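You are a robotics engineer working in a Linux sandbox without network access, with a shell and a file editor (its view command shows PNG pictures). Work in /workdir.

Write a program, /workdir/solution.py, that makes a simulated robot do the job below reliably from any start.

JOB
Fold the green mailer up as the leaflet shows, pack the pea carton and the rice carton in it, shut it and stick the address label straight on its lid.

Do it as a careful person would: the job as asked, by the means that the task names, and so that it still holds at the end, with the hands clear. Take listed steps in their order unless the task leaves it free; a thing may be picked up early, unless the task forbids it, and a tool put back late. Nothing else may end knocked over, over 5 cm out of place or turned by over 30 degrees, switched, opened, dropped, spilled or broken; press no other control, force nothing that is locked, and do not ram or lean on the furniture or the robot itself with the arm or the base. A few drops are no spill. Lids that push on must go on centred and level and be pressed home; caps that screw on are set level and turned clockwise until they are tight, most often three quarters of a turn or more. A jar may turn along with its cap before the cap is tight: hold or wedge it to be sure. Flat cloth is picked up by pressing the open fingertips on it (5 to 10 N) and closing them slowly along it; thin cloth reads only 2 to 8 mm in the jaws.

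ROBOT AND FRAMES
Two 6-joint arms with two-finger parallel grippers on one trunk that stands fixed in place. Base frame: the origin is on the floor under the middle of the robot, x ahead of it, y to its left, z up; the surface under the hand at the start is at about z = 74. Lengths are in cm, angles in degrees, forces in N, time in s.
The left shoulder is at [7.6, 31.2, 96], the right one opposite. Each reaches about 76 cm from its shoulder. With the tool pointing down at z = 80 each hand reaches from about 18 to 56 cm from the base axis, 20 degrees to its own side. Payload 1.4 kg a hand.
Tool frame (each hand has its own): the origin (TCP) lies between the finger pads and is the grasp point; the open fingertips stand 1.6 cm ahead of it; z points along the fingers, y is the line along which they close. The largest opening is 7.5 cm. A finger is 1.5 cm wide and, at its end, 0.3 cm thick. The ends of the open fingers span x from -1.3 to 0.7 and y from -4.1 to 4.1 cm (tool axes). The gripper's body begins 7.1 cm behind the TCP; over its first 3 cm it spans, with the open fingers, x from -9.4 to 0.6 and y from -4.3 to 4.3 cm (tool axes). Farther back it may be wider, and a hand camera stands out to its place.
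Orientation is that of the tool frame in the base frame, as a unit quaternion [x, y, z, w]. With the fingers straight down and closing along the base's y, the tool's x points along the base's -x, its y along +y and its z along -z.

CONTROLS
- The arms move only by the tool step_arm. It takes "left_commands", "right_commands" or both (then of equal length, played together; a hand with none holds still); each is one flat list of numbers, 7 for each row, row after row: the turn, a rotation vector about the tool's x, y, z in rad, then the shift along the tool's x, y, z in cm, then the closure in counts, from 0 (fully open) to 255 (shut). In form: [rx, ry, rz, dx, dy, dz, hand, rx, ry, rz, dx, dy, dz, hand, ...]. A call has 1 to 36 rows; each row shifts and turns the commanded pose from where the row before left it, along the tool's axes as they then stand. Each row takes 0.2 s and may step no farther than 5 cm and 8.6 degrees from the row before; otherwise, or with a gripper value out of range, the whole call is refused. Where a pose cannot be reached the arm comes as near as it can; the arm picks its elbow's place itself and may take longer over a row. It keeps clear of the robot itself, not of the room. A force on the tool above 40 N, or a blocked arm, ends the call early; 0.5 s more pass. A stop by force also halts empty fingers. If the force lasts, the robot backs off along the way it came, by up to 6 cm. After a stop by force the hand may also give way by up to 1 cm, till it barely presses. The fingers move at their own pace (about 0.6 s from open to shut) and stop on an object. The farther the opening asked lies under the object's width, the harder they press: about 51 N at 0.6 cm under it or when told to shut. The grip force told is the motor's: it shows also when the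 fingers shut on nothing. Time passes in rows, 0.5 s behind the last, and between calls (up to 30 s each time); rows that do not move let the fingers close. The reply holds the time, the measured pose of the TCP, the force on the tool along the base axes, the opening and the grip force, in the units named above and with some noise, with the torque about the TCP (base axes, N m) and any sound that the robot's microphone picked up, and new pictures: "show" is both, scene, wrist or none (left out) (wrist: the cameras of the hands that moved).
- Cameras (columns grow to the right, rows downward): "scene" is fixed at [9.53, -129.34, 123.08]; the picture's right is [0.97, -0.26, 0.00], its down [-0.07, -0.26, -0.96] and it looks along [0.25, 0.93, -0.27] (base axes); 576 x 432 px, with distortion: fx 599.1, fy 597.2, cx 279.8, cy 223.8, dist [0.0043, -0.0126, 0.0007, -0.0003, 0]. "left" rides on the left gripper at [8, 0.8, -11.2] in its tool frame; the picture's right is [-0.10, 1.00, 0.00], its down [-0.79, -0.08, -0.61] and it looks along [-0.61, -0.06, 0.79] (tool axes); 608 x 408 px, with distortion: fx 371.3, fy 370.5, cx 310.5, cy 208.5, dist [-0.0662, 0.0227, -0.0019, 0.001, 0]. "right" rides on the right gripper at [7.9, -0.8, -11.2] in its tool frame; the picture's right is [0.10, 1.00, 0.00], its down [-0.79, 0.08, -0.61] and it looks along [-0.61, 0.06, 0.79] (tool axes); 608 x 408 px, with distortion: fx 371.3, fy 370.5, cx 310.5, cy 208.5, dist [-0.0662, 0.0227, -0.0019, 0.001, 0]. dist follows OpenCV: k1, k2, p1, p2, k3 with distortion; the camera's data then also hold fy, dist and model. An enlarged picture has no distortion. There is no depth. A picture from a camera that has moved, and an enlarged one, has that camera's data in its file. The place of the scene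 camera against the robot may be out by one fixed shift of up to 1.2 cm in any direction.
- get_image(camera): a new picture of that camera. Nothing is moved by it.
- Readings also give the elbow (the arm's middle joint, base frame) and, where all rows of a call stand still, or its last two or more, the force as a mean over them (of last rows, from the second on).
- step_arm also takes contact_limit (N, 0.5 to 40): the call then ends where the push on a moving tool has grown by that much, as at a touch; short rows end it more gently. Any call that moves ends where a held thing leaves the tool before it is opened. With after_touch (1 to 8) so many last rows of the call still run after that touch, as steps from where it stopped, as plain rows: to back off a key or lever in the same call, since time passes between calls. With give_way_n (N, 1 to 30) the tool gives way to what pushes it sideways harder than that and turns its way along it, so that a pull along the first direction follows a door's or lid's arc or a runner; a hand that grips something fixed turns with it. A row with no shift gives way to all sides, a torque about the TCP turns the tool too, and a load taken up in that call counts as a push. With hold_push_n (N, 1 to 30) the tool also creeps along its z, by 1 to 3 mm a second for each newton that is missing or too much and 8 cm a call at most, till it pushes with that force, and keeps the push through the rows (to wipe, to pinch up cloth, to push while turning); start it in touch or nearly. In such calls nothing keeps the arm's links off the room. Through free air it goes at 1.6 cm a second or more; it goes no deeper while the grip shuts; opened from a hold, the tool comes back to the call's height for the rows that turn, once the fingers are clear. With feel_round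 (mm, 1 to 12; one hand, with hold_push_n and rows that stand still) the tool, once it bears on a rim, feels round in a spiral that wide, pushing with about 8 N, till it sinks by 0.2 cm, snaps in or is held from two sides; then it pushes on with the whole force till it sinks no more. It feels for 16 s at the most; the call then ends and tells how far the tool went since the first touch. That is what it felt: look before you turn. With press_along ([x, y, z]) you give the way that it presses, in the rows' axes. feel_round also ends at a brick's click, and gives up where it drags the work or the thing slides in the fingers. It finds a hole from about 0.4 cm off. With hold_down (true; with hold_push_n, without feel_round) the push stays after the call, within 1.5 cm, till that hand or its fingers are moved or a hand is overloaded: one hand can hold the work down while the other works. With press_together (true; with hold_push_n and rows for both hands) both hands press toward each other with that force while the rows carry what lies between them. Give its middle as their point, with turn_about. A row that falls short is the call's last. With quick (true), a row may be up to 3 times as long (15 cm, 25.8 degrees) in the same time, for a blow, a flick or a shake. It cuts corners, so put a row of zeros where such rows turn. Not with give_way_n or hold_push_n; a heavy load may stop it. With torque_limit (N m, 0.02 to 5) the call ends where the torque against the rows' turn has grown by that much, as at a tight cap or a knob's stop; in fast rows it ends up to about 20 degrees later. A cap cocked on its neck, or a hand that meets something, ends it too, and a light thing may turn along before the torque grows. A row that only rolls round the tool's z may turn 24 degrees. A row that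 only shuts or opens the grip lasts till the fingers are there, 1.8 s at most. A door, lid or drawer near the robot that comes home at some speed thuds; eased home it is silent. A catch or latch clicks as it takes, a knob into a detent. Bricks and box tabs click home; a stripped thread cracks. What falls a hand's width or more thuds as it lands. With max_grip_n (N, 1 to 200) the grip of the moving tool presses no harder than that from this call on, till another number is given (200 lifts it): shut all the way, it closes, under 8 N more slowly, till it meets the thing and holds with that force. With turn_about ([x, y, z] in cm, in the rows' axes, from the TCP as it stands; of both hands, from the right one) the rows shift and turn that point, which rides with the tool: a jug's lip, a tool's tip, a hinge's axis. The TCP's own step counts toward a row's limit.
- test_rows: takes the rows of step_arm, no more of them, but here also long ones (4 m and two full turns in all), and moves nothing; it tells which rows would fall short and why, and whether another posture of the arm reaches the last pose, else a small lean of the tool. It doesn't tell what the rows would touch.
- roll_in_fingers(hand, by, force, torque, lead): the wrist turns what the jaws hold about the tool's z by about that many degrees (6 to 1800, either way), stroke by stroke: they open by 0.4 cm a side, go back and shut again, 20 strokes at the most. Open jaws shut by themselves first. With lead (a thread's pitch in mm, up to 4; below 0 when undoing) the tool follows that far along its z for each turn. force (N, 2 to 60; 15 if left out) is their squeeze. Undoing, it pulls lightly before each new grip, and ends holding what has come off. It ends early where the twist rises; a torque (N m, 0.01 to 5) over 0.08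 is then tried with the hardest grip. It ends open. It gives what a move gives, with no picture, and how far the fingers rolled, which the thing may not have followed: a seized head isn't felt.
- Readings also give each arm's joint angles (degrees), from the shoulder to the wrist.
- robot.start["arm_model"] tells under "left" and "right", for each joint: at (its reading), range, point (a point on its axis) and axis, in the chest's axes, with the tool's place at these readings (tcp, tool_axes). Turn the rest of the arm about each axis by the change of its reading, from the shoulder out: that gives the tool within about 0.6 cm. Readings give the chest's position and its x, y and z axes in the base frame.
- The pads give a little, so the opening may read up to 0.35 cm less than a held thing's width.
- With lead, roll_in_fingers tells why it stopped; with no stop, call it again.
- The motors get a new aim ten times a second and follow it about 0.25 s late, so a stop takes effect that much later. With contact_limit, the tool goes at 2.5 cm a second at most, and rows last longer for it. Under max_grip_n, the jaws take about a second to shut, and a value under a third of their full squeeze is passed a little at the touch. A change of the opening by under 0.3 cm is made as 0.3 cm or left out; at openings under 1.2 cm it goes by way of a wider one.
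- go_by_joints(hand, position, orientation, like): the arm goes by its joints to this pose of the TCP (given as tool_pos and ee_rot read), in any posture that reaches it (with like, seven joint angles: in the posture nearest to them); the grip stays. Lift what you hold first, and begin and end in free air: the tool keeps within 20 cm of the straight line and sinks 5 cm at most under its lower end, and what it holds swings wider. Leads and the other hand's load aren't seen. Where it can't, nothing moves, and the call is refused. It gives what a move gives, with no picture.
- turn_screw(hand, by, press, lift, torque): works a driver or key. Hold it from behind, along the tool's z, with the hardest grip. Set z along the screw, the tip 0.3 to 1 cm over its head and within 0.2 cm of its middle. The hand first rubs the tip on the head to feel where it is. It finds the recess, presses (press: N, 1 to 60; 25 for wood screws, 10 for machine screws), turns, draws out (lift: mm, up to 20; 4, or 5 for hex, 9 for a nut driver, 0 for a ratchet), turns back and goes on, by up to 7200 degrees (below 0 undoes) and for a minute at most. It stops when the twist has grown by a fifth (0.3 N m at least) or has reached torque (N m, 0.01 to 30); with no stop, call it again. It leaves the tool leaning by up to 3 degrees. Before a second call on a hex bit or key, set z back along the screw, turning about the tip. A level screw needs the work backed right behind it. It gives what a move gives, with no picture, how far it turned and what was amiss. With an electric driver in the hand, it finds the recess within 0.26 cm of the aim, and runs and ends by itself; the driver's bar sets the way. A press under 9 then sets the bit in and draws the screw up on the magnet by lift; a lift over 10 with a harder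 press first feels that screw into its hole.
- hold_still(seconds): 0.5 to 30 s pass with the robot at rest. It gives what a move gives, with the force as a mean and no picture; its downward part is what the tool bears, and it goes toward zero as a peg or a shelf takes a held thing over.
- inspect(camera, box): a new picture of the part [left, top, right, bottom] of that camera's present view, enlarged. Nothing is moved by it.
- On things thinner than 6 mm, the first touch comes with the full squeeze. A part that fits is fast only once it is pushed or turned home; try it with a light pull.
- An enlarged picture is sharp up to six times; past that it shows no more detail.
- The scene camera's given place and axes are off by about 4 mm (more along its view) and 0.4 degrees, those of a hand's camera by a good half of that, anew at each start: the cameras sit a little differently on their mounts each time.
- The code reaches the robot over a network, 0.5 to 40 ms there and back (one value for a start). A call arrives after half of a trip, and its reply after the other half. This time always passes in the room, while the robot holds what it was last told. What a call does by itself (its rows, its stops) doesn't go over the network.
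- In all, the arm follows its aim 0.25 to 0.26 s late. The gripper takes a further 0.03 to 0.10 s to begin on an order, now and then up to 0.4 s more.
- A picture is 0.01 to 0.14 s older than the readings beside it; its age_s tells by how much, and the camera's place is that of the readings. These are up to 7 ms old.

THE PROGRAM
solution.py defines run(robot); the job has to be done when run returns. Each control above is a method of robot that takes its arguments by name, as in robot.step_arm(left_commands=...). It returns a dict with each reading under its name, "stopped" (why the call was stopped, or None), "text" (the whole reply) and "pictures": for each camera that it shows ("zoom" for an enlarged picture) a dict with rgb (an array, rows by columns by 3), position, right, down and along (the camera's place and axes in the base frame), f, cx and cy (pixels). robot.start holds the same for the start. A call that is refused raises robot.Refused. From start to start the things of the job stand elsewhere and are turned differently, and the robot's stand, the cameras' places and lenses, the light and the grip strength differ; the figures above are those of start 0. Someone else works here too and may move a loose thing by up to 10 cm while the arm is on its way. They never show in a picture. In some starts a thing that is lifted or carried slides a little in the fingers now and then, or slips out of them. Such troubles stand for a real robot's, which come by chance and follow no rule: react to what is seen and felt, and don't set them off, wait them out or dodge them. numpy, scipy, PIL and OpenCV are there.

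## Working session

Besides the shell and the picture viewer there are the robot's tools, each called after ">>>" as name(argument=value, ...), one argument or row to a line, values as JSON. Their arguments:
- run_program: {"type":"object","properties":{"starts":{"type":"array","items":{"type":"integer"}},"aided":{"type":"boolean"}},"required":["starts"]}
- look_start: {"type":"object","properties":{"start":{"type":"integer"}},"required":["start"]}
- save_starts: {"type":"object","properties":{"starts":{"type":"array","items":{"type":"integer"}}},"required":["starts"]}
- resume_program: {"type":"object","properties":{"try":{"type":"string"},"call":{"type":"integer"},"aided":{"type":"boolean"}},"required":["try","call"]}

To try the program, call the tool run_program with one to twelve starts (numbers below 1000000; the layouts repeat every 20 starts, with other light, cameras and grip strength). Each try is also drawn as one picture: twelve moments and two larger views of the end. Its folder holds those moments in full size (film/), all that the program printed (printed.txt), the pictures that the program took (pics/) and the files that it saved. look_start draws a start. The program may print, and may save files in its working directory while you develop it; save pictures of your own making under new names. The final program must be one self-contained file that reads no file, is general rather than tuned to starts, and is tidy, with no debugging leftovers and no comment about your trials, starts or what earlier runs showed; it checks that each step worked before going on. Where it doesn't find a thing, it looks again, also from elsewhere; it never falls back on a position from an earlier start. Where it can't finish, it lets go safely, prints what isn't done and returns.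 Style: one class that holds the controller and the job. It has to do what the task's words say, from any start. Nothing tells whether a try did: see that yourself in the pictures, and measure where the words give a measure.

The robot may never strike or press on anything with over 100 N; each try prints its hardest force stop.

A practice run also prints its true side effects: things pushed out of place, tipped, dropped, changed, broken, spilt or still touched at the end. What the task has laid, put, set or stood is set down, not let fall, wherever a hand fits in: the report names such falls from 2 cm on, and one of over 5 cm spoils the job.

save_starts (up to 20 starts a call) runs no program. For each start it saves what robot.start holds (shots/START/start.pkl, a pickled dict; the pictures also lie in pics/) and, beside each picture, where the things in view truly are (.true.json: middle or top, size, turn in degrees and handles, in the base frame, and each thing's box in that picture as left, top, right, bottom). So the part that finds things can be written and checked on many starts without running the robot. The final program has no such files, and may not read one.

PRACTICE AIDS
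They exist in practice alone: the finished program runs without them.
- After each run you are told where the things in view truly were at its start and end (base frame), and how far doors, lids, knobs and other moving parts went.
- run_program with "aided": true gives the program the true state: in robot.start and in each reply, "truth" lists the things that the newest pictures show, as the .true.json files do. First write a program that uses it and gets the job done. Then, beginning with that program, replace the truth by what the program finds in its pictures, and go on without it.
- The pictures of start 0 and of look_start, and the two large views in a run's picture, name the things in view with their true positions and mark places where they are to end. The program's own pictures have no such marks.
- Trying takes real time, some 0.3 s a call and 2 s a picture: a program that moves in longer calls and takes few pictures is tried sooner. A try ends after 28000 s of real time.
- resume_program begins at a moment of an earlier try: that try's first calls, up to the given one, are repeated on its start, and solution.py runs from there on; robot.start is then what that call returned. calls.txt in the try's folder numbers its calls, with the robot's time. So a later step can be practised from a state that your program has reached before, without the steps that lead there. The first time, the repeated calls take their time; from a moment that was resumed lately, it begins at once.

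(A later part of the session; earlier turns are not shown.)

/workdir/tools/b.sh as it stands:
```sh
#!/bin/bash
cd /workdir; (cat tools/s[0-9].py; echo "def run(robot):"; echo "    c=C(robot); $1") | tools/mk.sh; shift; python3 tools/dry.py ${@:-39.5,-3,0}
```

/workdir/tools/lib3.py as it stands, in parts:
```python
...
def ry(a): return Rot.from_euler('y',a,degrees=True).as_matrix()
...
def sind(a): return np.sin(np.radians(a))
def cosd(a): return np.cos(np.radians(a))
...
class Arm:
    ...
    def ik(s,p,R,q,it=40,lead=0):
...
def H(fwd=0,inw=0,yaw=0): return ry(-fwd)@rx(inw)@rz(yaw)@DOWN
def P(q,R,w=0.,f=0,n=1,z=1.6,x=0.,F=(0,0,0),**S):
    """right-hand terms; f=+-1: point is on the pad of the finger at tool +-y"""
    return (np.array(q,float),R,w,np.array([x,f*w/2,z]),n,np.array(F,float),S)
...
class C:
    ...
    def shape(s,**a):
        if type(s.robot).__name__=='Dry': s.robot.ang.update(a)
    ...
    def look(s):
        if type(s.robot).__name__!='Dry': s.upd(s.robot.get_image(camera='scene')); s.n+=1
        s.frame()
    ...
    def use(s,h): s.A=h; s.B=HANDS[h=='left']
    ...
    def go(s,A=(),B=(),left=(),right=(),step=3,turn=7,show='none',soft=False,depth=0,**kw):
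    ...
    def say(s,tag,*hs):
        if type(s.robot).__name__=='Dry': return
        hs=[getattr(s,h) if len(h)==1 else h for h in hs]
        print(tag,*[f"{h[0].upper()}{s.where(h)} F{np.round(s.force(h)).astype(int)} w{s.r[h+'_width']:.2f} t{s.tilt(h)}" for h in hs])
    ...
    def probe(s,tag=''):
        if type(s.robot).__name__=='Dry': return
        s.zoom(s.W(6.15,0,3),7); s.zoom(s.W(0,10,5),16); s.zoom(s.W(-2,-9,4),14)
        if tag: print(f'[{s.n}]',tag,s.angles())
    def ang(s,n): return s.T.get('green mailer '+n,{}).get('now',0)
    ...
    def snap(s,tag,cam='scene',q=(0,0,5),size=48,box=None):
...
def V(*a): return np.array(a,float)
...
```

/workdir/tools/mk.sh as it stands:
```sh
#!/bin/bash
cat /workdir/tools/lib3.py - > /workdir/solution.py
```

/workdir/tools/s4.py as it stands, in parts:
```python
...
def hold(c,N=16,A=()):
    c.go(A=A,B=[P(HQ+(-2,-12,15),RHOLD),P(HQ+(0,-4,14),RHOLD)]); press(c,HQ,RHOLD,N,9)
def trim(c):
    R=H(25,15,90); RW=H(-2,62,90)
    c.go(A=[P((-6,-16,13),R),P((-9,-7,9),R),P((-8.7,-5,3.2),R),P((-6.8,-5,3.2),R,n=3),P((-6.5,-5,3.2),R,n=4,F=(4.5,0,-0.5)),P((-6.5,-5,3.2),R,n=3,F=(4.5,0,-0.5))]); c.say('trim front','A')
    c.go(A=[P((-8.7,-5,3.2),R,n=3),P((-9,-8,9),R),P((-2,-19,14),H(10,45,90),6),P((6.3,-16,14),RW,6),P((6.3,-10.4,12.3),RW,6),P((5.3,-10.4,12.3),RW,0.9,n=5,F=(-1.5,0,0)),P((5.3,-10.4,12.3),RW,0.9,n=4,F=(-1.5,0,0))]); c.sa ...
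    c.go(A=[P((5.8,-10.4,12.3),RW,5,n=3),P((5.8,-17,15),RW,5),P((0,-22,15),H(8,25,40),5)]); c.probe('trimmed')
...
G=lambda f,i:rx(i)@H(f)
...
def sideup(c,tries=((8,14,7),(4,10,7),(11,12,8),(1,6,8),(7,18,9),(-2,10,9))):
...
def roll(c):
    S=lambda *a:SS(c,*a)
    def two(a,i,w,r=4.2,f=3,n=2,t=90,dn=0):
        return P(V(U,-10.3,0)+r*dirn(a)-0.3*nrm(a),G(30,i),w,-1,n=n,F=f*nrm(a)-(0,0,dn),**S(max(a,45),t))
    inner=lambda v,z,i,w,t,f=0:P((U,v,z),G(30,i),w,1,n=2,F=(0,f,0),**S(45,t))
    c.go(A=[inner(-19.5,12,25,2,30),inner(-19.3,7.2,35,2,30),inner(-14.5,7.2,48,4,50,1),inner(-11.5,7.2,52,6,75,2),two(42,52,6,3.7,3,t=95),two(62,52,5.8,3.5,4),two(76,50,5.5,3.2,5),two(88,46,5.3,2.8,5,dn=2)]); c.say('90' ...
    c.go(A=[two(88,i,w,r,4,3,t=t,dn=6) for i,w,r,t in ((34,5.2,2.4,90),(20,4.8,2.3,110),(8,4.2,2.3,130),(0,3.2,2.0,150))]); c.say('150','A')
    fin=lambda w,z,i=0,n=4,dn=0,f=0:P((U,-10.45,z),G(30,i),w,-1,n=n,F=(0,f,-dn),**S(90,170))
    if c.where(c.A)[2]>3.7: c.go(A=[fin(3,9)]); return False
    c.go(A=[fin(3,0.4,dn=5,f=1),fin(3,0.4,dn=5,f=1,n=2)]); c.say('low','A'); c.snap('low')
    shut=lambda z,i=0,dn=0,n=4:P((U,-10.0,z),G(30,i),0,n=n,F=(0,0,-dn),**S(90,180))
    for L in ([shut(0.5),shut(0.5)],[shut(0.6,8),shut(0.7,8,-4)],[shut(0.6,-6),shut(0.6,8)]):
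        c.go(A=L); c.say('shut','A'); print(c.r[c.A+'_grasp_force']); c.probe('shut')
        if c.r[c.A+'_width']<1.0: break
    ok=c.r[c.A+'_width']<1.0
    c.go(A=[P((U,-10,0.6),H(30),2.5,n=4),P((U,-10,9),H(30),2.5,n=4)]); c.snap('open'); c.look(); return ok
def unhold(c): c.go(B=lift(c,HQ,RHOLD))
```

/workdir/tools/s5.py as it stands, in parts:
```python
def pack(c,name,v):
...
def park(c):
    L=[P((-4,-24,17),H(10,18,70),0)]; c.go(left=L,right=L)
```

>>> resume_program(
  try="050_start0",
  call=159,
  aided=true,
)

```text
start 0: the program crashed; ended at 508 s after 102 calls; force stops 0; side effects: none; picture: runs/055_start0/film.png
truly, at the start (base frame, cm): green mailer middle [42.0, -0.3, 74.1], turned -75.0 degrees; pea carton middle [38.1, 30.7, 76.3], turned -78.0 degrees; green mailer inside top [42.4, -0.2, 74.3], turned -75.0 degrees; rice carton middle [49.0, 32.3, 76.3], turned -85.0 degrees; address label middle [36.8, -44.4, 82.4], turned -67.0 degrees; green mailer right front ear middle [36.9, -14.8, 74.1], turned to -0.0 degrees (shut 90.0, open 0.0); green mailer front wall middle [33.5, -2.6, 74.1], turned to 0.0 degrees (shut 90.0, open 0.0); green mailer right outer wall middle [45.4, -12.8, 74.1], turned to 0.0 degrees (shut 90.0, open 0.0); green mailer right wall top middle [46.2, -15.7, 74.1], turned to 0.0 degrees (shut 90.0, open 0.0); green mailer right inner wall middle [46.9, -18.5, 74.1], turned to 0.0 degrees (shut 90.0, open 0.0); green mailer left front ear middle [30.3, 9.7, 74.1], turned to -0.0 degrees (shut 90.0, open 0.0); green mailer right back ear middle [53.7, -10.3, 74.1], turned to 0.0 degrees (shut 90.0, open 0.0); green mailer back wall middle [50.5, 2.0, 74.1], turned to -0.0 degrees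 (shut 90.0, open 0.0); green mailer left outer wall middle [38.6, 12.3, 74.1], turned to 0.0 degrees (shut 90.0, open 0.0); parcel goods board middle [43.6, 31.5, 75.9], turned -81.0 degrees; green mailer left wall top middle [37.8, 15.2, 74.1], turned to 0.0 degrees (shut 90.0, open 0.0)
truly, at the end (base frame, cm): green mailer middle [39.6, 1.5, 74.1], turned -110.0 degrees; pea carton middle [38.6, -2.0, 75.7], turned -20.0 degrees; green mailer inside top [40.0, 1.3, 74.3], turned -110.0 degrees; rice carton middle [40.8, 4.1, 75.7], turned -19.0 degrees; address label middle [36.8, -44.4, 82.4], turned -67.0 degrees; parcel goods board middle [43.6, 31.5, 75.9], turned -81.0 degrees; green mailer left wall top middle [44.5, 14.9, 78.0], turned to 55.0 degrees (shut 90.0, open 0.0); green mailer right wall top middle [34.8, -11.9, 78.0], turned to 55.1 degrees (shut 90.0, open 0.0); green mailer right inner wall middle [35.6, -9.7, 79.4], turned to 59.0 degrees (shut 90.0, open 0.0); green mailer left inner wall middle [43.7, 12.7, 79.3], turned to 61.2 degrees (shut 90.0, open 0.0); green mailer right lid wing middle [42.5, -10.7, 85.7], turned to 49.3 degrees (shut 90.0, open 0.0); green mailer left lid wing middle [49.5, 8.9, 85.7], turned to 54.9 degrees (shut 90.0, open 0.0); green mailer right front ear middle [32.4, -6.5, 77.2], turned to 89.5 degrees (shut 90.0, open 0.0); green mailer left front ear middle [39.2, 12.3, 77.2], turned to 88.7 degrees (shut 90.0, open 0.0); green mailer right outer wall middle [35.4, -10.1, 75.9], turned to 41.4 degrees (shut 90.0, open 0.0); green mailer left outer wall middle [43.9, 13.1, 75.9], turned to 40.6 degrees (shut 90.0, open 0.0)
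truly, parts that move: green mailer right front ear turns from 90 (shut) to 0 (open) degrees: -0 at the start, -0 to 93.6 on the way, 89.5 at the end; green mailer front wall turns from 90 (shut) to 0 (open) degrees: 0 at the start, 0 to 92.2 on the way, 76.7 at the end; green mailer right outer wall turns from 90 (shut) to 0 (open) degrees: 0 at the start, 0 to 90.5 on the way, 41.4 at the end; green mailer right wall top turns from 90 (shut) to 0 (open) degrees: 0 at the start, 0 to 99 on the way, 55.1 at the end; green mailer right inner wall turns from 90 (shut) to 0 (open) degrees: 0 at the start, 0 to 111.3 on the way, 59 at the end; green mailer left front ear turns from 90 (shut) to 0 (open) degrees: -0 at the start, -0 to 90.5 on the way, 88.7 at the end; green mailer right back ear turns from 90 (shut) to 0 (open) degrees: 0 at the start, 0 to 90.4 on the way, 82.7 at the end; green mailer back wall turns from 90 (shut) to 0 (open) degrees: -0 at the start, -0 to 92.2 on the way, 79 at the end
2.2] F[-3 -1  0] w3.28 t[-10  67] R[ 2.8 -6.8 13.2] F[ 2 -2  0] w3.30 t[-7 71]
[85] squeezed bw=92 fw=91 lbe=89 lfe=89 liw=72 llw=55 low=84 lwt=63 rbe=83 rfe=90 riw=60 rlw=52 row=47 rwt=57 | 39.7 -5.0 -6.0 
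carried L[-3.4 -7.7  7.8] F[-1 -1  7] w3.26 t[31 72] R[-3.1 -7.4  6.5] F[ 4 -5 11] w3.26 t[36 70]
[87] carried bw=92 fw=90 lbe=89 lfe=90 liw=63 llw=55 low=84 lwt=70 rbe=83 rfe=90 riw=60 rlw=52 row=48 rwt=57 | 39.7 -5.0 -6.0 
[89] let go bw=92 fw=89 lbe=84 lfe=90 liw=61 llw=55 low=54 lwt=58 rbe=83 rfe=90 riw=59 rlw=49 row=41 rwt=55 | 39.7 1.4 -20.0 
   short right 0.1cm 5deg
low L[-5.6 -6.2  5. ] F[2 0 2] w0.00 t[-4 24]
[92] low bw=79 fw=89 lbe=84 lfe=90 liw=60 llw=55 low=51 lwt=54 rbe=83 rfe=90 riw=59 rlw=49 row=41 rwt=55 | 39.7 1.4 -20.0 
pushed R[-3.7 -3.7  7.4] F[0 0 2] w0.00 t[42 16] L[-5.5 -6.2  5. ] F[ 0 -1  1] w0.00 t[-4 24]
[94] pushed bw=79 fw=89 lbe=84 lfe=90 liw=60 llw=55 low=51 lwt=54 rbe=83 rfe=90 riw=59 rlw=49 row=41 rwt=55 | 39.7 1.4 -20.0 
in R[-5.3 -3.6  6.3] F[ 0 -4  2] w0.00 t[39 17] L[-6.9 -7.   2.4] F[-1 -1  3] w0.00 t[-5 23]
[96] in bw=79 fw=70 lbe=84 lfe=89 liw=60 llw=55 low=44 lwt=54 rbe=83 rfe=90 riw=59 rlw=49 row=41 rwt=55 | 39.6 1.5 -20.0 
home L[-6.6 -7.2  1.5] F[-1  2  7] w0.00 t[-3 22]
[99] home bw=79 fw=69 lbe=84 lfe=88 liw=62 llw=55 low=39 lwt=55 rbe=83 rfe=90 riw=59 rlw=49 row=41 rwt=55 | 39.6 1.5 -19.0 
[101] shut bw=79 fw=77 lbe=84 lfe=89 liw=61 llw=55 low=41 lwt=55 rbe=83 rfe=90 riw=59 rlw=49 row=41 rwt=55 | 39.6 1.5 -20.0 
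Traceback (most recent call last):
  File "solution.py", line 441, in run
    wings(c); park(c); flap(c,'left'); carry(c); tuck(c,'right'); park(c); label(c); print(c.most)
                                                                           ~~~~~^^^
  File "solution.py", line 418, in label
    fw,inw,yaw=next((f,i,y) for f in (60,52,45,37,30,22) for i,y in ((0,90),(0,-90),(12,-90),(-10,90),(24,-90),(32,-90)) if fits(c.W(-6,0,0),c.M@H(f,i,y)) and fits(c.W(-2,0,4),c.M@H(f,i,y)) and fits(box[0]+V(-2.7,-2,6),rz(box[1])@H(40,i,y)))
               ~~~~^^^^^^^^^^^^^^^^^^^^^^^^^^^^^^^^^^^^^^^^^^^^^^^^^^^^^^^^^^^^^^^^^^^^^^^^^^^^^^^^^^^^^^^^^^^^^^^^^^^^^^^^^^^^^^^^^^^^^^^^^^^^^^^^^^^^^^^^^^^^^^^^^^^^^^^^^^^^^^^^^^^^^^^^^^^^^^^^^^^^^^^^^^^^^^^^^^^^^^^^^^^^^^^^^^^^^^^^^^^^^^
StopIteration
```

```bash
cd /workdir; head -50 runs/055_start0/printed.txt
```

```text
trim front R[-5.5 -4.6  3.7] F[-5 -1  2] w0.00 t[27 15]
trim back R[  5.4 -10.3  12.1] F[ 7 -1 -1] w0.88 t[-1 62]
[12] trimmed bw=92 fw=92 lbe=88 lfe=90 rbe=88 rfe=94 row=51 rwt=52
90 R[ -0.8 -10.6   3.1] F[-2 -5  0] w5.25 t[40 39]
150 R[ -0.9 -10.9   2. ] F[ 1 -4  8] w3.37 t[30 -1]
STOP stopped in row 6 (right hand): the held thing left the tool; the comma {'right': array([2.3, 4. ])}
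   at stop L[-0.3 -3.5  0.4] F[0 0 1] w0.00 t[15 26] R[ -0.6 -11.4   0.3] F[1 0 0] w2.94 t[31 -2]
low R[ -1.1 -11.2   0. ] F[ 4 -2  2] w3.04 t[30 -1]
[18] low bw=91 fw=91 lbe=88 lfe=90 rbe=90 rfe=90 riw=64 row=89 rwt=91 | 41.5 -2.4 -2.0 
shut R[ -1.  -10.8  -0. ] F[ 4  2 -8] w0.83 t[30 -2]
50.7
[22] shut bw=91 fw=91 lbe=88 lfe=90 rbe=90 rfe=90 riw=111 row=90 rwt=69
[24] open bw=91 fw=91 lbe=88 lfe=90 rbe=88 rfe=90 riw=60 row=52 rwt=57 | 41.5 -2.4 -2.0 
lift 8 14 7 [ -1.7 -21.3   0. ] [-0.   0.9  3.5] True
82 L[ -1.9 -15.4   4.9] F[-2 -4  1] w5.00 t[28 -2]
pinch L[ -1.9 -17.1   2.4] F[-1  0 -2] w0.20 t[33 26]
raised L[ -2.  -10.8   7.7] F[-6 -8 -1] w0.20 t[ 29 -11]
[42] up bw=91 fw=91 lbe=89 lfe=90 liw=5 low=40 lwt=32 rbe=88 rfe=90 riw=60 row=52 rwt=57
90 L[ -0.8 -10.5   3.4] F[ 0 -8  3] w5.42 t[40 39]
150 L[ -1.2 -10.4   1.9] F[ 0 -4  7] w3.13 t[29  0]
low L[ -1.3 -10.6   0.2] F[-1 -1  8] w2.98 t[29  0]
[46] low bw=91 fw=91 lbe=90 lfe=90 liw=58 low=90 lwt=99 rbe=88 rfe=90 riw=60 row=52 rwt=57 | 41.4 -2.3 -2.0 
shut L[ -1.1 -10.2   0.3] F[ 1  3 -1] w0.87 t[30 -1]
50.6
[50] shut bw=91 fw=91 lbe=90 lfe=90 liw=111 low=90 lwt=69 rbe=88 rfe=90 riw=60 row=52 rwt=57
[52] open bw=91 fw=91 lbe=90 lfe=90 liw=106 low=90 lwt=70 rbe=88 rfe=90 riw=60 row=52 rwt=57 | 41.4 -2.3 -2.0 
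[56] sides bw=91 fw=91 lbe=90 lfe=90 liw=106 low=90 lwt=70 rbe=88 rfe=90 riw=60 row=52 rwt=57 | 41.4 -2.3 -2.0 
pea carton [  3.1 -78.    0. ]
got L[-1.3  0.4  2. ] F[-1  2  1] w5.37 t[29  0]
set L[-1.4  3.5  2.2] F[-3 -1  6] w5.37 t[28 -1]
[61] set bw=91 fw=91 lbe=90 lfe=90 liw=106 low=90 lwt=70 rbe=87 rfe=90 riw=60 row=46 rwt=57 | 41.4 -2.4 -2.0 
[ 0.3 -3.7  1.7] 0.0
rice carton [  3.4 -85.    0. ]
got L[-1.4  0.2  1.8] F[ 0 -1  1] w5.37 t[29  1]
set L[-1.5 -4.5  1.8] F[-5 -3  5] w5.37 t[28 -1]
[68] set bw=91 fw=91 lbe=90 lfe=90 liw=106 low=90 lwt=70 rbe=87 rfe=90 riw=60 row=41 rwt=57 | 41.5 -2.5 -1.0 
[0.1 4.3 1.7] 1.0
wings L[  6.6 -11.6  12. ] F[-1  0  0] w0.22 t[ 0 47] R[  5.9 -11.1  12.2] F[1 0 2] w0.22 t[-1 48]
wings L[ 3.3 -9.1 11.4] F[-2 -2  2] w0.20 t[44 -5] R[ 3.7 -9.5 11.6] F[-2 -3  1] w0.20 t[46 -9]
[73] wings bw=91 fw=91 lbe=90 lfe=90 liw=106 llw=100 low=90 lwt=70 rbe=86 rfe=90 riw=62 rlw=96 row=47 rwt=59 | 40.8 -1.9 -4.0 
[76] wings rest bw=91 fw=91 lbe=90 lfe=90 liw=106 llw=55 low=90 lwt=70 rbe=85 rfe=90 riw=61 rlw=52 row=47 rwt=58 | 40.8 -2.0 -5.0 
   !! ['left hand out of reach, approached as far as the arm can: row 8 (row 8: joint 4 at its end (1 is at the shoulder); short']
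flap L[  6.2 -15.9  22.7] F[-6  2 -1] w5.00 t[-4 67]
   short left 0.1cm 6deg
flap L[ 3.3 -7.8 11.3] F[-3 -1  6] w0.00 t[64 69]
[80] flap bw=92 fw=91 lbe=90 lfe=90 liw=105 llw=77 low=90 lwt=70 rbe=85 rfe=90 riw=62 rlw=51 row=47 rwt=59 | 40.2 -4.5 -7.0 
   short left 0.0cm 3deg
[83] flap rest bw=92 fw=91 lbe=90 lfe=90 liw=105 llw=55 low=90 lwt=70 rbe=88 rfe=90 riw=62 rlw=51 row=47 rwt=59 | 39.8 -5.2 -6.0 
squeezed L[ 2.  -7.4 12.2] F[-3 -1  0] w3.28 t[-10  67] R[ 2.8 -6.8 13.2] F[ 2 -2  0] w3.30 t[-7 71]
[85] squeezed bw=92 fw=91 lbe=89 lfe=89 liw=72 llw=55 low=84 lwt=63 rbe=83 rfe=90 riw=60 rlw=52 row=47 rwt=57 | 39.7 -5.0 -6.0 
```

View /workdir/runs/055_start0/sheet0.png

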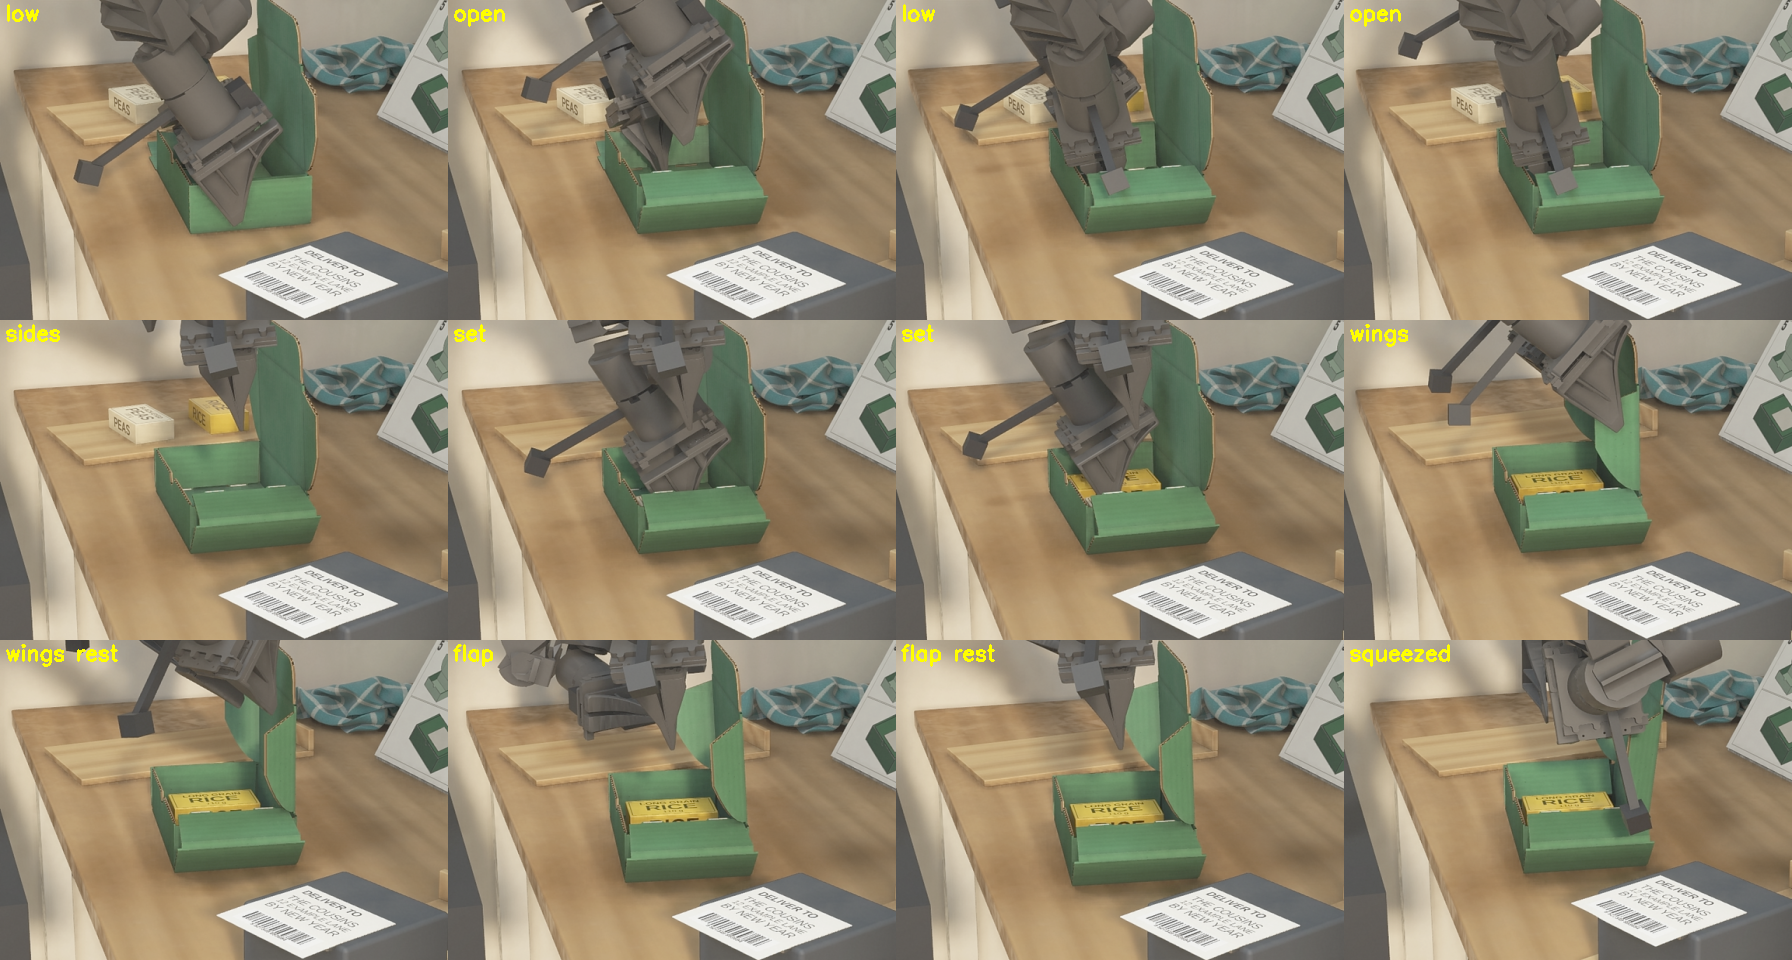

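View /workdir/runs/055_start0/sheet1.png

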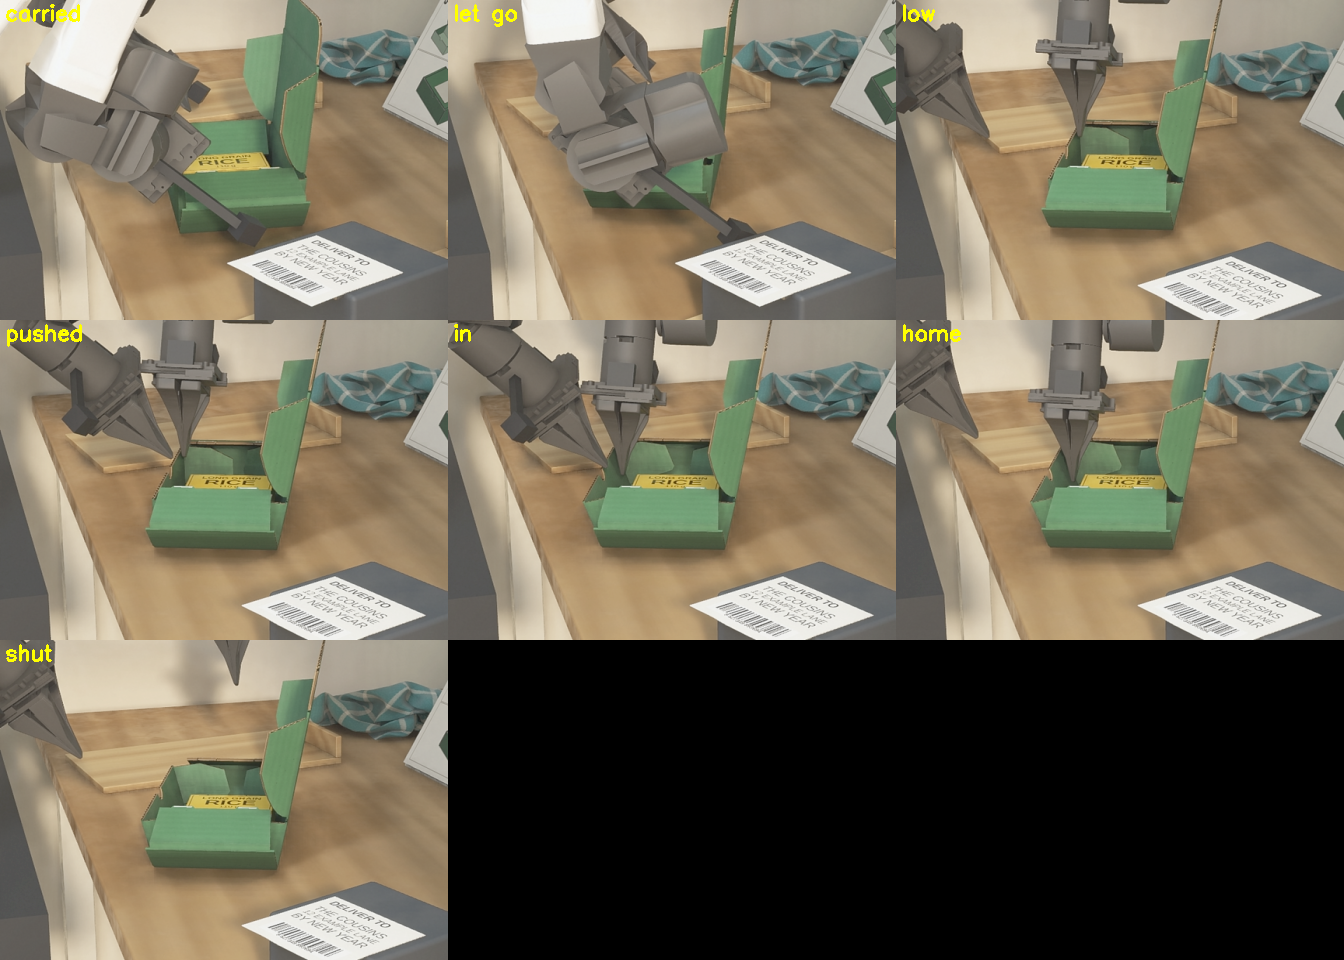

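```bash
cd /workdir; python3 - <<'E'
s=open('tools/s4.py').read()
i=s.index('    c.go(A=[fin(3,0.4,dn=5'); j=s.index('def unhold')
s=s[:i]+'''    c.go(A=[fin(2.9,1.3,dn=3,f=1),fin(2.9,1.3,dn=2,f=1,n=2)]); c.say('low','A')
    shut=lambda z,i=0,dn=0,n=4,w=0:P((U,-10.0,z),G(30,i),w,n=n,F=(0,0,-dn),**S(90,180))
    def tell(tag): c.say(tag,'A'); print(c.r[c.A+'_grasp_force']); c.snap(tag,q=(0,-10 if c.A=='right' else 10,3),size=16)
    c.go(A=[shut(1.3),shut(1.3)]); tell('shut')
    c.go(A=[shut(1.3),shut(1.3)],max_grip_n=5); tell('light')
    for N,g in ((12,5),(22,12)):
        if c.ang(c.A+' wall top')>85: break
        c.go(A=[shut(0.4,dn=N),shut(0.4,dn=N)],max_grip_n=g); tell('push')
    ok=c.r[c.A+'_width']<1.0
    c.go(A=[shut(0.8),shut(0.8,w=2.5),P((U,-10,9),H(30),2.5,n=4)],max_grip_n=200); c.snap('open'); c.look(); return c.ang(c.A+' wall top')>80
'''+s[j:]
open('tools/s4.py','w').write(s)
E
cat > /tmp/body.txt <<'E'
c.use('right'); c.shape(bw=88,fw=88,fe=90,be=90,row=55,rwt=55); hold(c); trim(c); ok=roll(c)
    unhold(c); park(c)
    if not ok: return
    c.use('left'); hold(c); sideup(c); c.probe('up'); ok=roll(c)
    unhold(c); park(c); c.shape(bw=90,fw=90,row=90,rwt=90,riw=90,low=90,lwt=90,liw=90); c.snap('sides')
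    if not ok: return
    pack(c,'pea carton',3.9); pack(c,'rice carton',-3.9); park(c); c.snap('packed')
E
tools/b.sh "$(cat /tmp/body.txt)" 41.2,-2.4,-2
```

```text
== 41.2,-2.4,-2
  call 4/31: touch 1.0 body-body r31
  call 9/6: R:rwt 0.3 finger r6
  call 10/8: R:rwt 0.1 finger r2; R:riw 0.0 finger r8
0
-- shut   call 11/8: R:riw 0.0 finger r6
0
-- light   call 12/8: R:riw -0.5 finger r8
0
-- push   call 13/8: R:riw -0.5 finger r8
0
-- push   call 14/13: R:riw -0.4 finger r2
-- open t 49
```

>>> resume_program(
  try="050_start0",
  call=159,
  aided=true,
)

```text
start 0: the program ran to its end; ended at 466 s after 78 calls; force stops 0; side effects: none; picture: runs/056_start0/film.png
truly, at the start (base frame, cm): green mailer middle [42.0, -0.3, 74.1], turned -75.0 degrees; pea carton middle [38.1, 30.7, 76.3], turned -78.0 degrees; green mailer inside top [42.4, -0.2, 74.3], turned -75.0 degrees; rice carton middle [49.0, 32.3, 76.3], turned -85.0 degrees; address label middle [36.8, -44.4, 82.4], turned -67.0 degrees; green mailer right front ear middle [36.9, -14.8, 74.1], turned to -0.0 degrees (shut 90.0, open 0.0); green mailer front wall middle [33.5, -2.6, 74.1], turned to 0.0 degrees (shut 90.0, open 0.0); green mailer right outer wall middle [45.4, -12.8, 74.1], turned to 0.0 degrees (shut 90.0, open 0.0); green mailer right wall top middle [46.2, -15.7, 74.1], turned to 0.0 degrees (shut 90.0, open 0.0); green mailer right inner wall middle [46.9, -18.5, 74.1], turned to 0.0 degrees (shut 90.0, open 0.0); green mailer left front ear middle [30.3, 9.7, 74.1], turned to -0.0 degrees (shut 90.0, open 0.0); green mailer right back ear middle [53.7, -10.3, 74.1], turned to 0.0 degrees (shut 90.0, open 0.0); green mailer back wall middle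 [50.5, 2.0, 74.1], turned to -0.0 degrees (shut 90.0, open 0.0); green mailer left outer wall middle [38.6, 12.3, 74.1], turned to 0.0 degrees (shut 90.0, open 0.0); parcel goods board middle [43.6, 31.5, 75.9], turned -81.0 degrees; green mailer left wall top middle [37.8, 15.2, 74.1], turned to 0.0 degrees (shut 90.0, open 0.0)
truly, at the end (base frame, cm): green mailer middle [41.4, -2.3, 74.1], turned -91.0 degrees; pea carton middle [42.2, -6.2, 75.7], turned 0.0 degrees; green mailer inside top [41.8, -2.3, 74.3], turned -91.0 degrees; rice carton middle [41.6, 1.7, 75.7], turned -1.0 degrees; address label middle [36.8, -44.4, 82.4], turned -67.0 degrees; green mailer right lid wing middle [47.1, -13.6, 85.6], turned to -1.2 degrees (shut 90.0, open 0.0); green mailer left lid wing middle [47.6, 8.7, 85.6], turned to 0.9 degrees (shut 90.0, open 0.0); green mailer left wall top middle [41.7, 7.7, 79.5], turned to 82.4 degrees (shut 90.0, open 0.0); green mailer right wall top middle [41.2, -12.3, 79.5], turned to 83.9 degrees (shut 90.0, open 0.0); parcel goods board middle [43.6, 31.5, 75.9], turned -81.0 degrees; green mailer left outer wall middle [41.7, 8.0, 76.8], turned to 89.5 degrees (shut 90.0, open 0.0); green mailer right outer wall middle [41.2, -12.7, 76.8], turned to 89.5 degrees (shut 90.0, open 0.0); green mailer right front ear middle [37.8, -12.3, 76.6], turned to 89.5 degrees (shut 90.0, open 0.0); label feeder middle [40.2, -42.9, 78.6], turned -67.0 degrees; green mailer left inner wall middle [41.7, 7.3, 76.9], turned to 96.7 degrees (shut 90.0, open 0.0); green mailer right inner wall middle [41.2, -12.0, 76.9], turned to 95.3 degrees (shut 90.0, open 0.0)
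truly, parts that move: green mailer right front ear turns from 90 (shut) to 0 (open) degrees: -0 at the start, -0 to 93.6 on the way, 89.5 at the end; green mailer front wall turns from 90 (shut) to 0 (open) degrees: 0 at the start, 0 to 92.2 on the way, 90.6 at the end; green mailer right outer wall turns from 90 (shut) to 0 (open) degrees: 0 at the start, 0 to 90.5 on the way, 89.5 at the end; green mailer right wall top turns from 90 (shut) to 0 (open) degrees: 0 at the start, 0 to 98.8 on the way, 83.9 at the end; green mailer right inner wall turns from 90 (shut) to 0 (open) degrees: 0 at the start, 0 to 110.6 on the way, 95.3 at the end; green mailer left front ear turns from 90 (shut) to 0 (open) degrees: -0 at the start, -0 to 90.5 on the way, 89.5 at the end; green mailer right back ear turns from 90 (shut) to 0 (open) degrees: 0 at the start, 0 to 90.6 on the way, 89.5 at the end; green mailer back wall turns from 90 (shut) to 0 (open) degrees: -0 at the start, -0 to 92.2 on the way, 90.7 at the end
light bw=91 fw=91 lbe=88 lfe=90 rbe=90 rfe=90 riw=110 row=90 rwt=70 | 41.4 -2.4 -2.0 
   !! ['heard: click, click']
push R[ -1.1 -10.8  -0.4] F[ 2 -2 11] w0.94 t[30 -2]
5.0
[23] push bw=91 fw=91 lbe=88 lfe=90 rbe=90 rfe=90 riw=96 row=90 rwt=84 | 41.4 -2.4 -2.0 
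push R[ -1.5 -11.2  -0.6] F[-1 -4 24] w0.94 t[29 -2]
9.3
[25] push bw=91 fw=91 lbe=88 lfe=90 rbe=90 rfe=90 riw=96 row=90 rwt=84 | 41.4 -2.4 -2.0 
[27] open bw=91 fw=91 lbe=88 lfe=90 rbe=90 rfe=90 riw=95 row=90 rwt=84 | 41.4 -2.3 -2.0 
lift 8 14 7 [ -1.9 -21.2  -0. ] [-0.   0.8  3.4] True
82 L[ -2.2 -15.3   4.9] F[-3 -4  2] w5.00 t[28 -2]
pinch L[ -1.7 -17.2   2.5] F[ 0 -1 -3] w0.20 t[33 26]
raised L[ -1.8 -10.7   7.9] F[-2 -6  0] w0.20 t[ 29 -11]
[45] up bw=91 fw=91 lbe=89 lfe=90 liw=5 low=41 lwt=34 rbe=90 rfe=90 riw=95 row=90 rwt=84
90 L[ -0.9 -10.5   3.4] F[-1 -6  1] w5.20 t[40 39]
150 L[ -1.5 -10.3   1.6] F[-4 -7  8] w3.18 t[29  1]
low L[ -1.2 -10.6   1.2] F[-2 -1  4] w2.75 t[29 -1]
shut L[ -1.1 -10.1   1.4] F[2 2 1] w0.85 t[30 -1]
51.4
[50] shut bw=91 fw=91 lbe=90 lfe=90 liw=111 low=90 lwt=69 rbe=90 rfe=90 riw=95 row=90 rwt=84 | 41.4 -2.3 -1.0 
light L[ -1.1 -10.1   1.3] F[3 2 1] w0.92 t[30 -1]
7.7
[52] light bw=91 fw=91 lbe=90 lfe=90 liw=110 low=90 lwt=70 rbe=90 rfe=90 riw=95 row=90 rwt=84 | 41.4 -2.3 -1.0 
   !! ['heard: click, click']
push L[ -1.5 -10.2   0.1] F[ 0  0 13] w0.94 t[29  0]
5.0
[54] push bw=91 fw=91 lbe=90 lfe=90 liw=98 low=90 lwt=83 rbe=90 rfe=90 riw=95 row=90 rwt=84 | 41.4 -2.3 -1.0 
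push L[ -1.9 -10.5  -0.3] F[-1  0 24] w0.92 t[28 -1]
9.9
[56] push bw=91 fw=91 lbe=90 lfe=90 liw=98 low=90 lwt=83 rbe=90 rfe=90 riw=95 row=90 rwt=84 | 41.4 -2.3 -1.0 
[58] open bw=91 fw=91 lbe=90 lfe=90 liw=97 low=90 lwt=82 rbe=90 rfe=90 riw=95 row=90 rwt=84 | 41.4 -2.3 -1.0 
[62] sides bw=91 fw=91 lbe=90 lfe=90 liw=97 low=90 lwt=82 rbe=90 rfe=90 riw=95 row=90 rwt=84 | 41.4 -2.3 -1.0 
pea carton [  3.1 -78.    0. ]
got L[-1.3  0.3  2.1] F[ 0 -2  2] w5.37 t[29  0]
set L[-1.2  3.5  2.2] F[-2  1  6] w5.37 t[28 -1]
[67] set bw=91 fw=91 lbe=90 lfe=90 liw=97 low=90 lwt=82 rbe=90 rfe=90 riw=95 row=90 rwt=84 | 41.4 -2.3 -1.0 
[ 0.9 -3.9  1.7] 1.0
rice carton [  3.4 -85.    0. ]
got L[-1.3  0.2  1.9] F[0 0 1] w5.37 t[29  0]
set L[-1.5 -4.3  2. ] F[-3 -2  5] w5.37 t[28 -1]
[74] set bw=91 fw=91 lbe=90 lfe=90 liw=97 low=90 lwt=82 rbe=90 rfe=90 riw=95 row=90 rwt=84 | 41.4 -2.3 -1.0 
[0.1 4.  1.7] 0.0
[78] packed bw=91 fw=91 lbe=90 lfe=90 liw=97 low=90 lwt=82 rbe=90 rfe=90 riw=95 row=90 rwt=84 | 41.4 -2.3 -1.0
```

```bash
cd /workdir
python3 - <<'E'
s=open('tools/s4.py').read()
i=s.index("    def tell(tag)"); j=s.index('def unhold')
s=s[:i]+'''    c.go(A=[shut(1.3),shut(1.3)]); c.say('shut','A')
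    c.go(A=[shut(1.3),shut(0.4,dn=12),shut(0.4,dn=12)],max_grip_n=5); ok='click' in c.r['text']
    c.go(A=[shut(0.8),shut(0.8,w=2.5),P((U,-10,9),H(30),2.5,n=4)],max_grip_n=200); c.snap('open'); c.look(); return ok
'''+s[j:]
open('tools/s4.py','w').write(s)
E
cat > /tmp/f.py <<'E'
import sys,pickle; sys.path.insert(0,'tools')
from lib3 import *
st=pickle.load(open('shots/9/start.pkl','rb')); a=Arm(st,'right')
def solve(p,R,j=None):
    d=p-a.pt[0]
    if j is None: j=np.r_[np.arctan2(d[1],d[0]),np.radians([25,85,60,90,0])]
    for _ in range(3): j,ep,er=a.ik(p,R,j,40)
    return j,ep,er
def lidpt(g,s,d,v): return V(6.15-s*cosd(g)-d*sind(g),v,5.5+s*sind(g)-d*cosd(g))
for x,y in ((38.5,4),(38.5,-4),(43,4),(43,-4),(38.5,12.4),(43,12.4),(38.5,-12.4),(43,-12.4)):
  for inw in (50,60,70,80):
    o=V(x,y,74); out=[]; j=None
    for A,b,g in ((0,6,90),(0,0,90),(30,0,90),(60,0,90),(100,0,90),(55,6,90)):
        R=ry(-A-90+g)@H(0,inw,90); q=lidpt(g,12+2.4*cosd(A),2.4*sind(A),-6.2)
        j,ep,er=solve(o+q-(b+1.6)*R[:,2],R,j); out.append(f"{ep:.1f}/{er:.0f} {np.degrees(j[3:]).round().astype(int)}")
    print(x,y,inw,*out,sep=' | ')
E
python3 /tmp/f.py
```

```text
38.5 | 4 | 50 | 0.0/0 [ 56  43 -64] | 0.0/0 [ 42  45 -56] | 0.0/0 [  2  59 -61] | 0.0/0 [-44  72 -72] | 0.2/14 [-86  77 -98] | 0.0/0 [-27  66 -72]
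38.5 | 4 | 60 | 0.0/0 [ 46  32 -65] | 0.0/0 [ 30  36 -54] | 0.0/0 [ -8  47 -60] | 0.0/0 [-51  57 -73] | 0.2/12 [ -86   58 -102] | 0.0/0 [-35  48 -74]
38.5 | 4 | 70 | 0.0/0 [ 35  22 -64] | 0.0/0 [ 13  26 -47] | 0.0/0 [-20  35 -58] | 0.0/0 [-57  42 -73] | 0.1/9 [ -86   42 -104] | 0.0/0 [-43  32 -75]
38.5 | 4 | 80 | 0.0/0 [ 14  12 -55] | 0.0/0 [-15  18 -32] | 0.0/0 [-38  24 -50] | 0.0/0 [-65  29 -70] | 0.0/5 [ -86   29 -105] | 0.0/0 [-52  18 -73]
38.5 | -4 | 50 | 0.0/0 [ 69  40 -81] | 0.0/0 [ 53  42 -71] | 0.0/0 [  9  50 -72] | 0.0/0 [-42  58 -78] | 0.3/16 [ -86   58 -102] | 0.0/0 [-18  49 -82]
38.5 | -4 | 60 | 0.0/0 [ 68  30 -87] | 0.0/0 [ 47  31 -72] | 0.0/0 [  4  37 -74] | 0.0/0 [-46  42 -80] | 0.2/13 [ -86   40 -107] | 0.0/0 [-21  32 -87]
38.5 | -4 | 70 | 0.0/0 [ 70  20 -96] | 0.0/0 [ 40  21 -72] | 0.0/0 [ -2  24 -74] | 0.0/0 [-50  28 -81] | 0.1/8 [ -86   26 -109] | 0.0/0 [-17  17 -96]
38.5 | -4 | 80 | 0.0/0 [  83   11 -115] | 0.0/0 [ 28  11 -69] | 0.0/0 [-11  13 -72] | 0.0/0 [-54  15 -80] | 0.0/4 [ -86   14 -109] | 0.0/1 [   1    6 -115]
43 | 4 | 50 | 0.0/0 [ 64  42 -66] | 0.0/0 [ 51  44 -59] | 0.0/0 [  5  57 -63] | 0.0/0 [-41  68 -74] | 0.2/11 [-86  72 -98] | 0.0/0 [-27  62 -74]
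43 | 4 | 60 | 0.0/0 [ 54  32 -67] | 0.0/0 [ 38  35 -57] | 0.0/0 [ -4  45 -63] | 0.0/0 [-47  53 -74] | 0.1/9 [ -86   55 -101] | 0.0/0 [-33  46 -76]
43 | 4 | 70 | 0.0/0 [ 42  22 -66] | 0.0/0 [ 21  25 -50] | 0.0/0 [-15  33 -60] | 0.0/0 [-52  39 -74] | 0.1/6 [ -86   40 -102] | 0.0/0 [-39  30 -77]
43 | 4 | 80 | 0.0/0 [ 23  12 -58] | 0.0/0 [ -6  17 -35] | 0.0/0 [-31  22 -52] | 0.0/0 [-59  26 -71] | 0.0/2 [ -86   27 -101] | 0.0/0 [-46  17 -75]
43 | -4 | 50 | 0.0/0 [ 76  40 -82] | 0.0/0 [ 60  41 -73] | 0.0/0 [ 12  48 -74] | 0.0/0 [-40  55 -80] | 0.2/13 [ -86   55 -101] | 0.0/0 [-20  48 -83]
43 | -4 | 60 | 0.0/0 [ 74  30 -87] | 0.0/0 [ 54  31 -74] | 0.0/0 [  7  36 -75] | 0.0/0 [-43  41 -81] | 0.1/10 [ -86   39 -104] | 0.0/0 [-21  32 -88]
43 | -4 | 70 | 0.0/0 [ 75  20 -96] | 0.0/0 [ 47  21 -74] | 0.0/0 [  2  24 -76] | 0.0/0 [-45  27 -82] | 0.1/6 [ -86   26 -105] | 0.0/0 [-17  18 -95]
43 | -4 | 80 | 0.0/1 [  86   11 -111] | 0.0/0 [ 36  11 -71] | 0.0/0 [ -6  12 -74] | 0.0/0 [-48  14 -81] | 0.0/3 [ -86   14 -103] | 0.0/1 [   5    6 -115]
38.5 | 12.4 | 50 | 0.0/0 [ 48  47 -51] | 0.0/0 [ 37  50 -45] | 0.0/0 [  0  68 -53] | 0.0/0 [-42  83 -68] | 0.2/10 [-86  90 -97] | 0.0/0 [-31  79 -66]
38.5 | 12.4 | 60 | 0.0/0 [ 32  38 -48] | 0.0/0 [ 21  42 -41] | 0.0/0 [-12  56 -52] | 0.0/0 [-49  69 -69] | 0.1/8 [-86  73 -99] | 0.0/0 [-40  63 -68]
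38.5 | 12.4 | 70 | 0.0/0 [ 12  29 -42] | 0.0/0 [  0  34 -33] | 0.0/0 [-26  46 -49] | 0.0/0 [-57  55 -69] | 0.1/6 [ -86   57 -101] | 0.0/0 [-50  47 -67]
38.5 | 12.4 | 80 | 0.0/0 [-18  21 -27] | 0.0/0 [-27  28 -19] | 0.0/0 [-43  35 -43] | 0.0/0 [-65  41 -66] | 0.0/3 [ -86   43 -101] | 0.0/0 [-61  32 -64]
43 | 12.4 | 50 | 0.0/0 [ 57  46 -54] | 0.0/0 [ 47  49 -48] | 0.0/0 [  4  65 -56] | 0.0/0 [-39  78 -70] | 0.1/7 [-86  84 -97] | 0.0/0 [-29  74 -68]
43 | 12.4 | 60 | 0.0/0 [ 40  37 -51] | 0.0/0 [ 29  40 -44] | 0.0/0 [ -7  53 -55] | 0.0/0 [-45  65 -70] | 0.1/5 [-86  68 -98] | 0.0/0 [-37  59 -69]
43 | 12.4 | 70 | 0.0/0 [ 20  27 -45] | 0.0/0 [  8  32 -36] | 0.0/0 [-20  43 -51] | 0.0/0 [-52  51 -70] | 0.0/3 [-86  53 -99] | 0.0/0 [-46  44 -69]
43 | 12.4 | 80 | 0.0/0 [-10  20 -30] | 0.0/0 [-19  26 -22] | 0.0/0 [-37  33 -44] | 0.0/0 [-59  38 -67] | 0.0/0 [-86  40 -98] | 0.0/0 [-55  30 -66]
38.5 | -12.4 | 50 | 0.0/0 [  86   40 -100] | 0.0/0 [ 68  40 -89] | 0.0/0 [ 24  40 -89] | 0.0/0 [-31  41 -90] | 0.2/15 [ -86   33 -109] | 0.0/0 [   3   31 -103]
38.5 | -12.4 | 60 | 0.0/2 [  86   32 -107] | 0.0/0 [ 71  30 -96] | 0.0/0 [ 28  28 -97] | 0.0/0 [-28  26 -96] | 0.1/10 [ -86   19 -112] | 0.0/2 [  10   19 -115]
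38.5 | -12.4 | 70 | 0.1/6 [  86   24 -114] | 0.0/0 [  78   21 -108] | 0.0/0 [  40   17 -112] | 0.0/0 [ -13   13 -109] | 0.0/6 [ -86    8 -112] | 0.2/9 [   3   10 -115]
38.5 | -12.4 | 80 | 0.1/11 [  86   18 -115] | 0.0/3 [  81   13 -115] | 0.1/5 [  39    9 -115] | 0.1/5 [  -9    5 -115] | 0.1/6 [ -86    5 -111] | 0.3/15 [  -1    5 -115]
43 | -12.4 | 50 | 0.0/3 [ 86  40 -96] | 0.0/0 [ 74  40 -89] | 0.0/0 [ 25  40 -89] | 0.0/0 [-31  40 -90] | 0.1/13 [ -86   35 -105] | 0.0/0 [  -3   33 -100]
43 | -12.4 | 60 | 0.1/4 [  86   31 -102] | 0.0/0 [ 76  30 -96] | 0.0/0 [ 29  28 -96] | 0.0/0 [-27  26 -95] | 0.1/9 [ -86   22 -107] | 0.0/0 [  10   20 -115]
43 | -12.4 | 70 | 0.1/7 [  86   23 -108] | 0.0/0 [  83   21 -106] | 0.0/0 [  40   18 -109] | 0.0/0 [ -15   14 -106] | 0.0/5 [ -86   11 -106] | 0.1/6 [   6   11 -115]
43 | -12.4 | 80 | 0.1/10 [  86   15 -114] | 0.0/3 [  86   12 -114] | 0.1/4 [  43    9 -115] | 0.1/3 [  -5    5 -115] | 0.2/5 [ -86    5 -104] | 0.2/12 [   3    5 -115]
```

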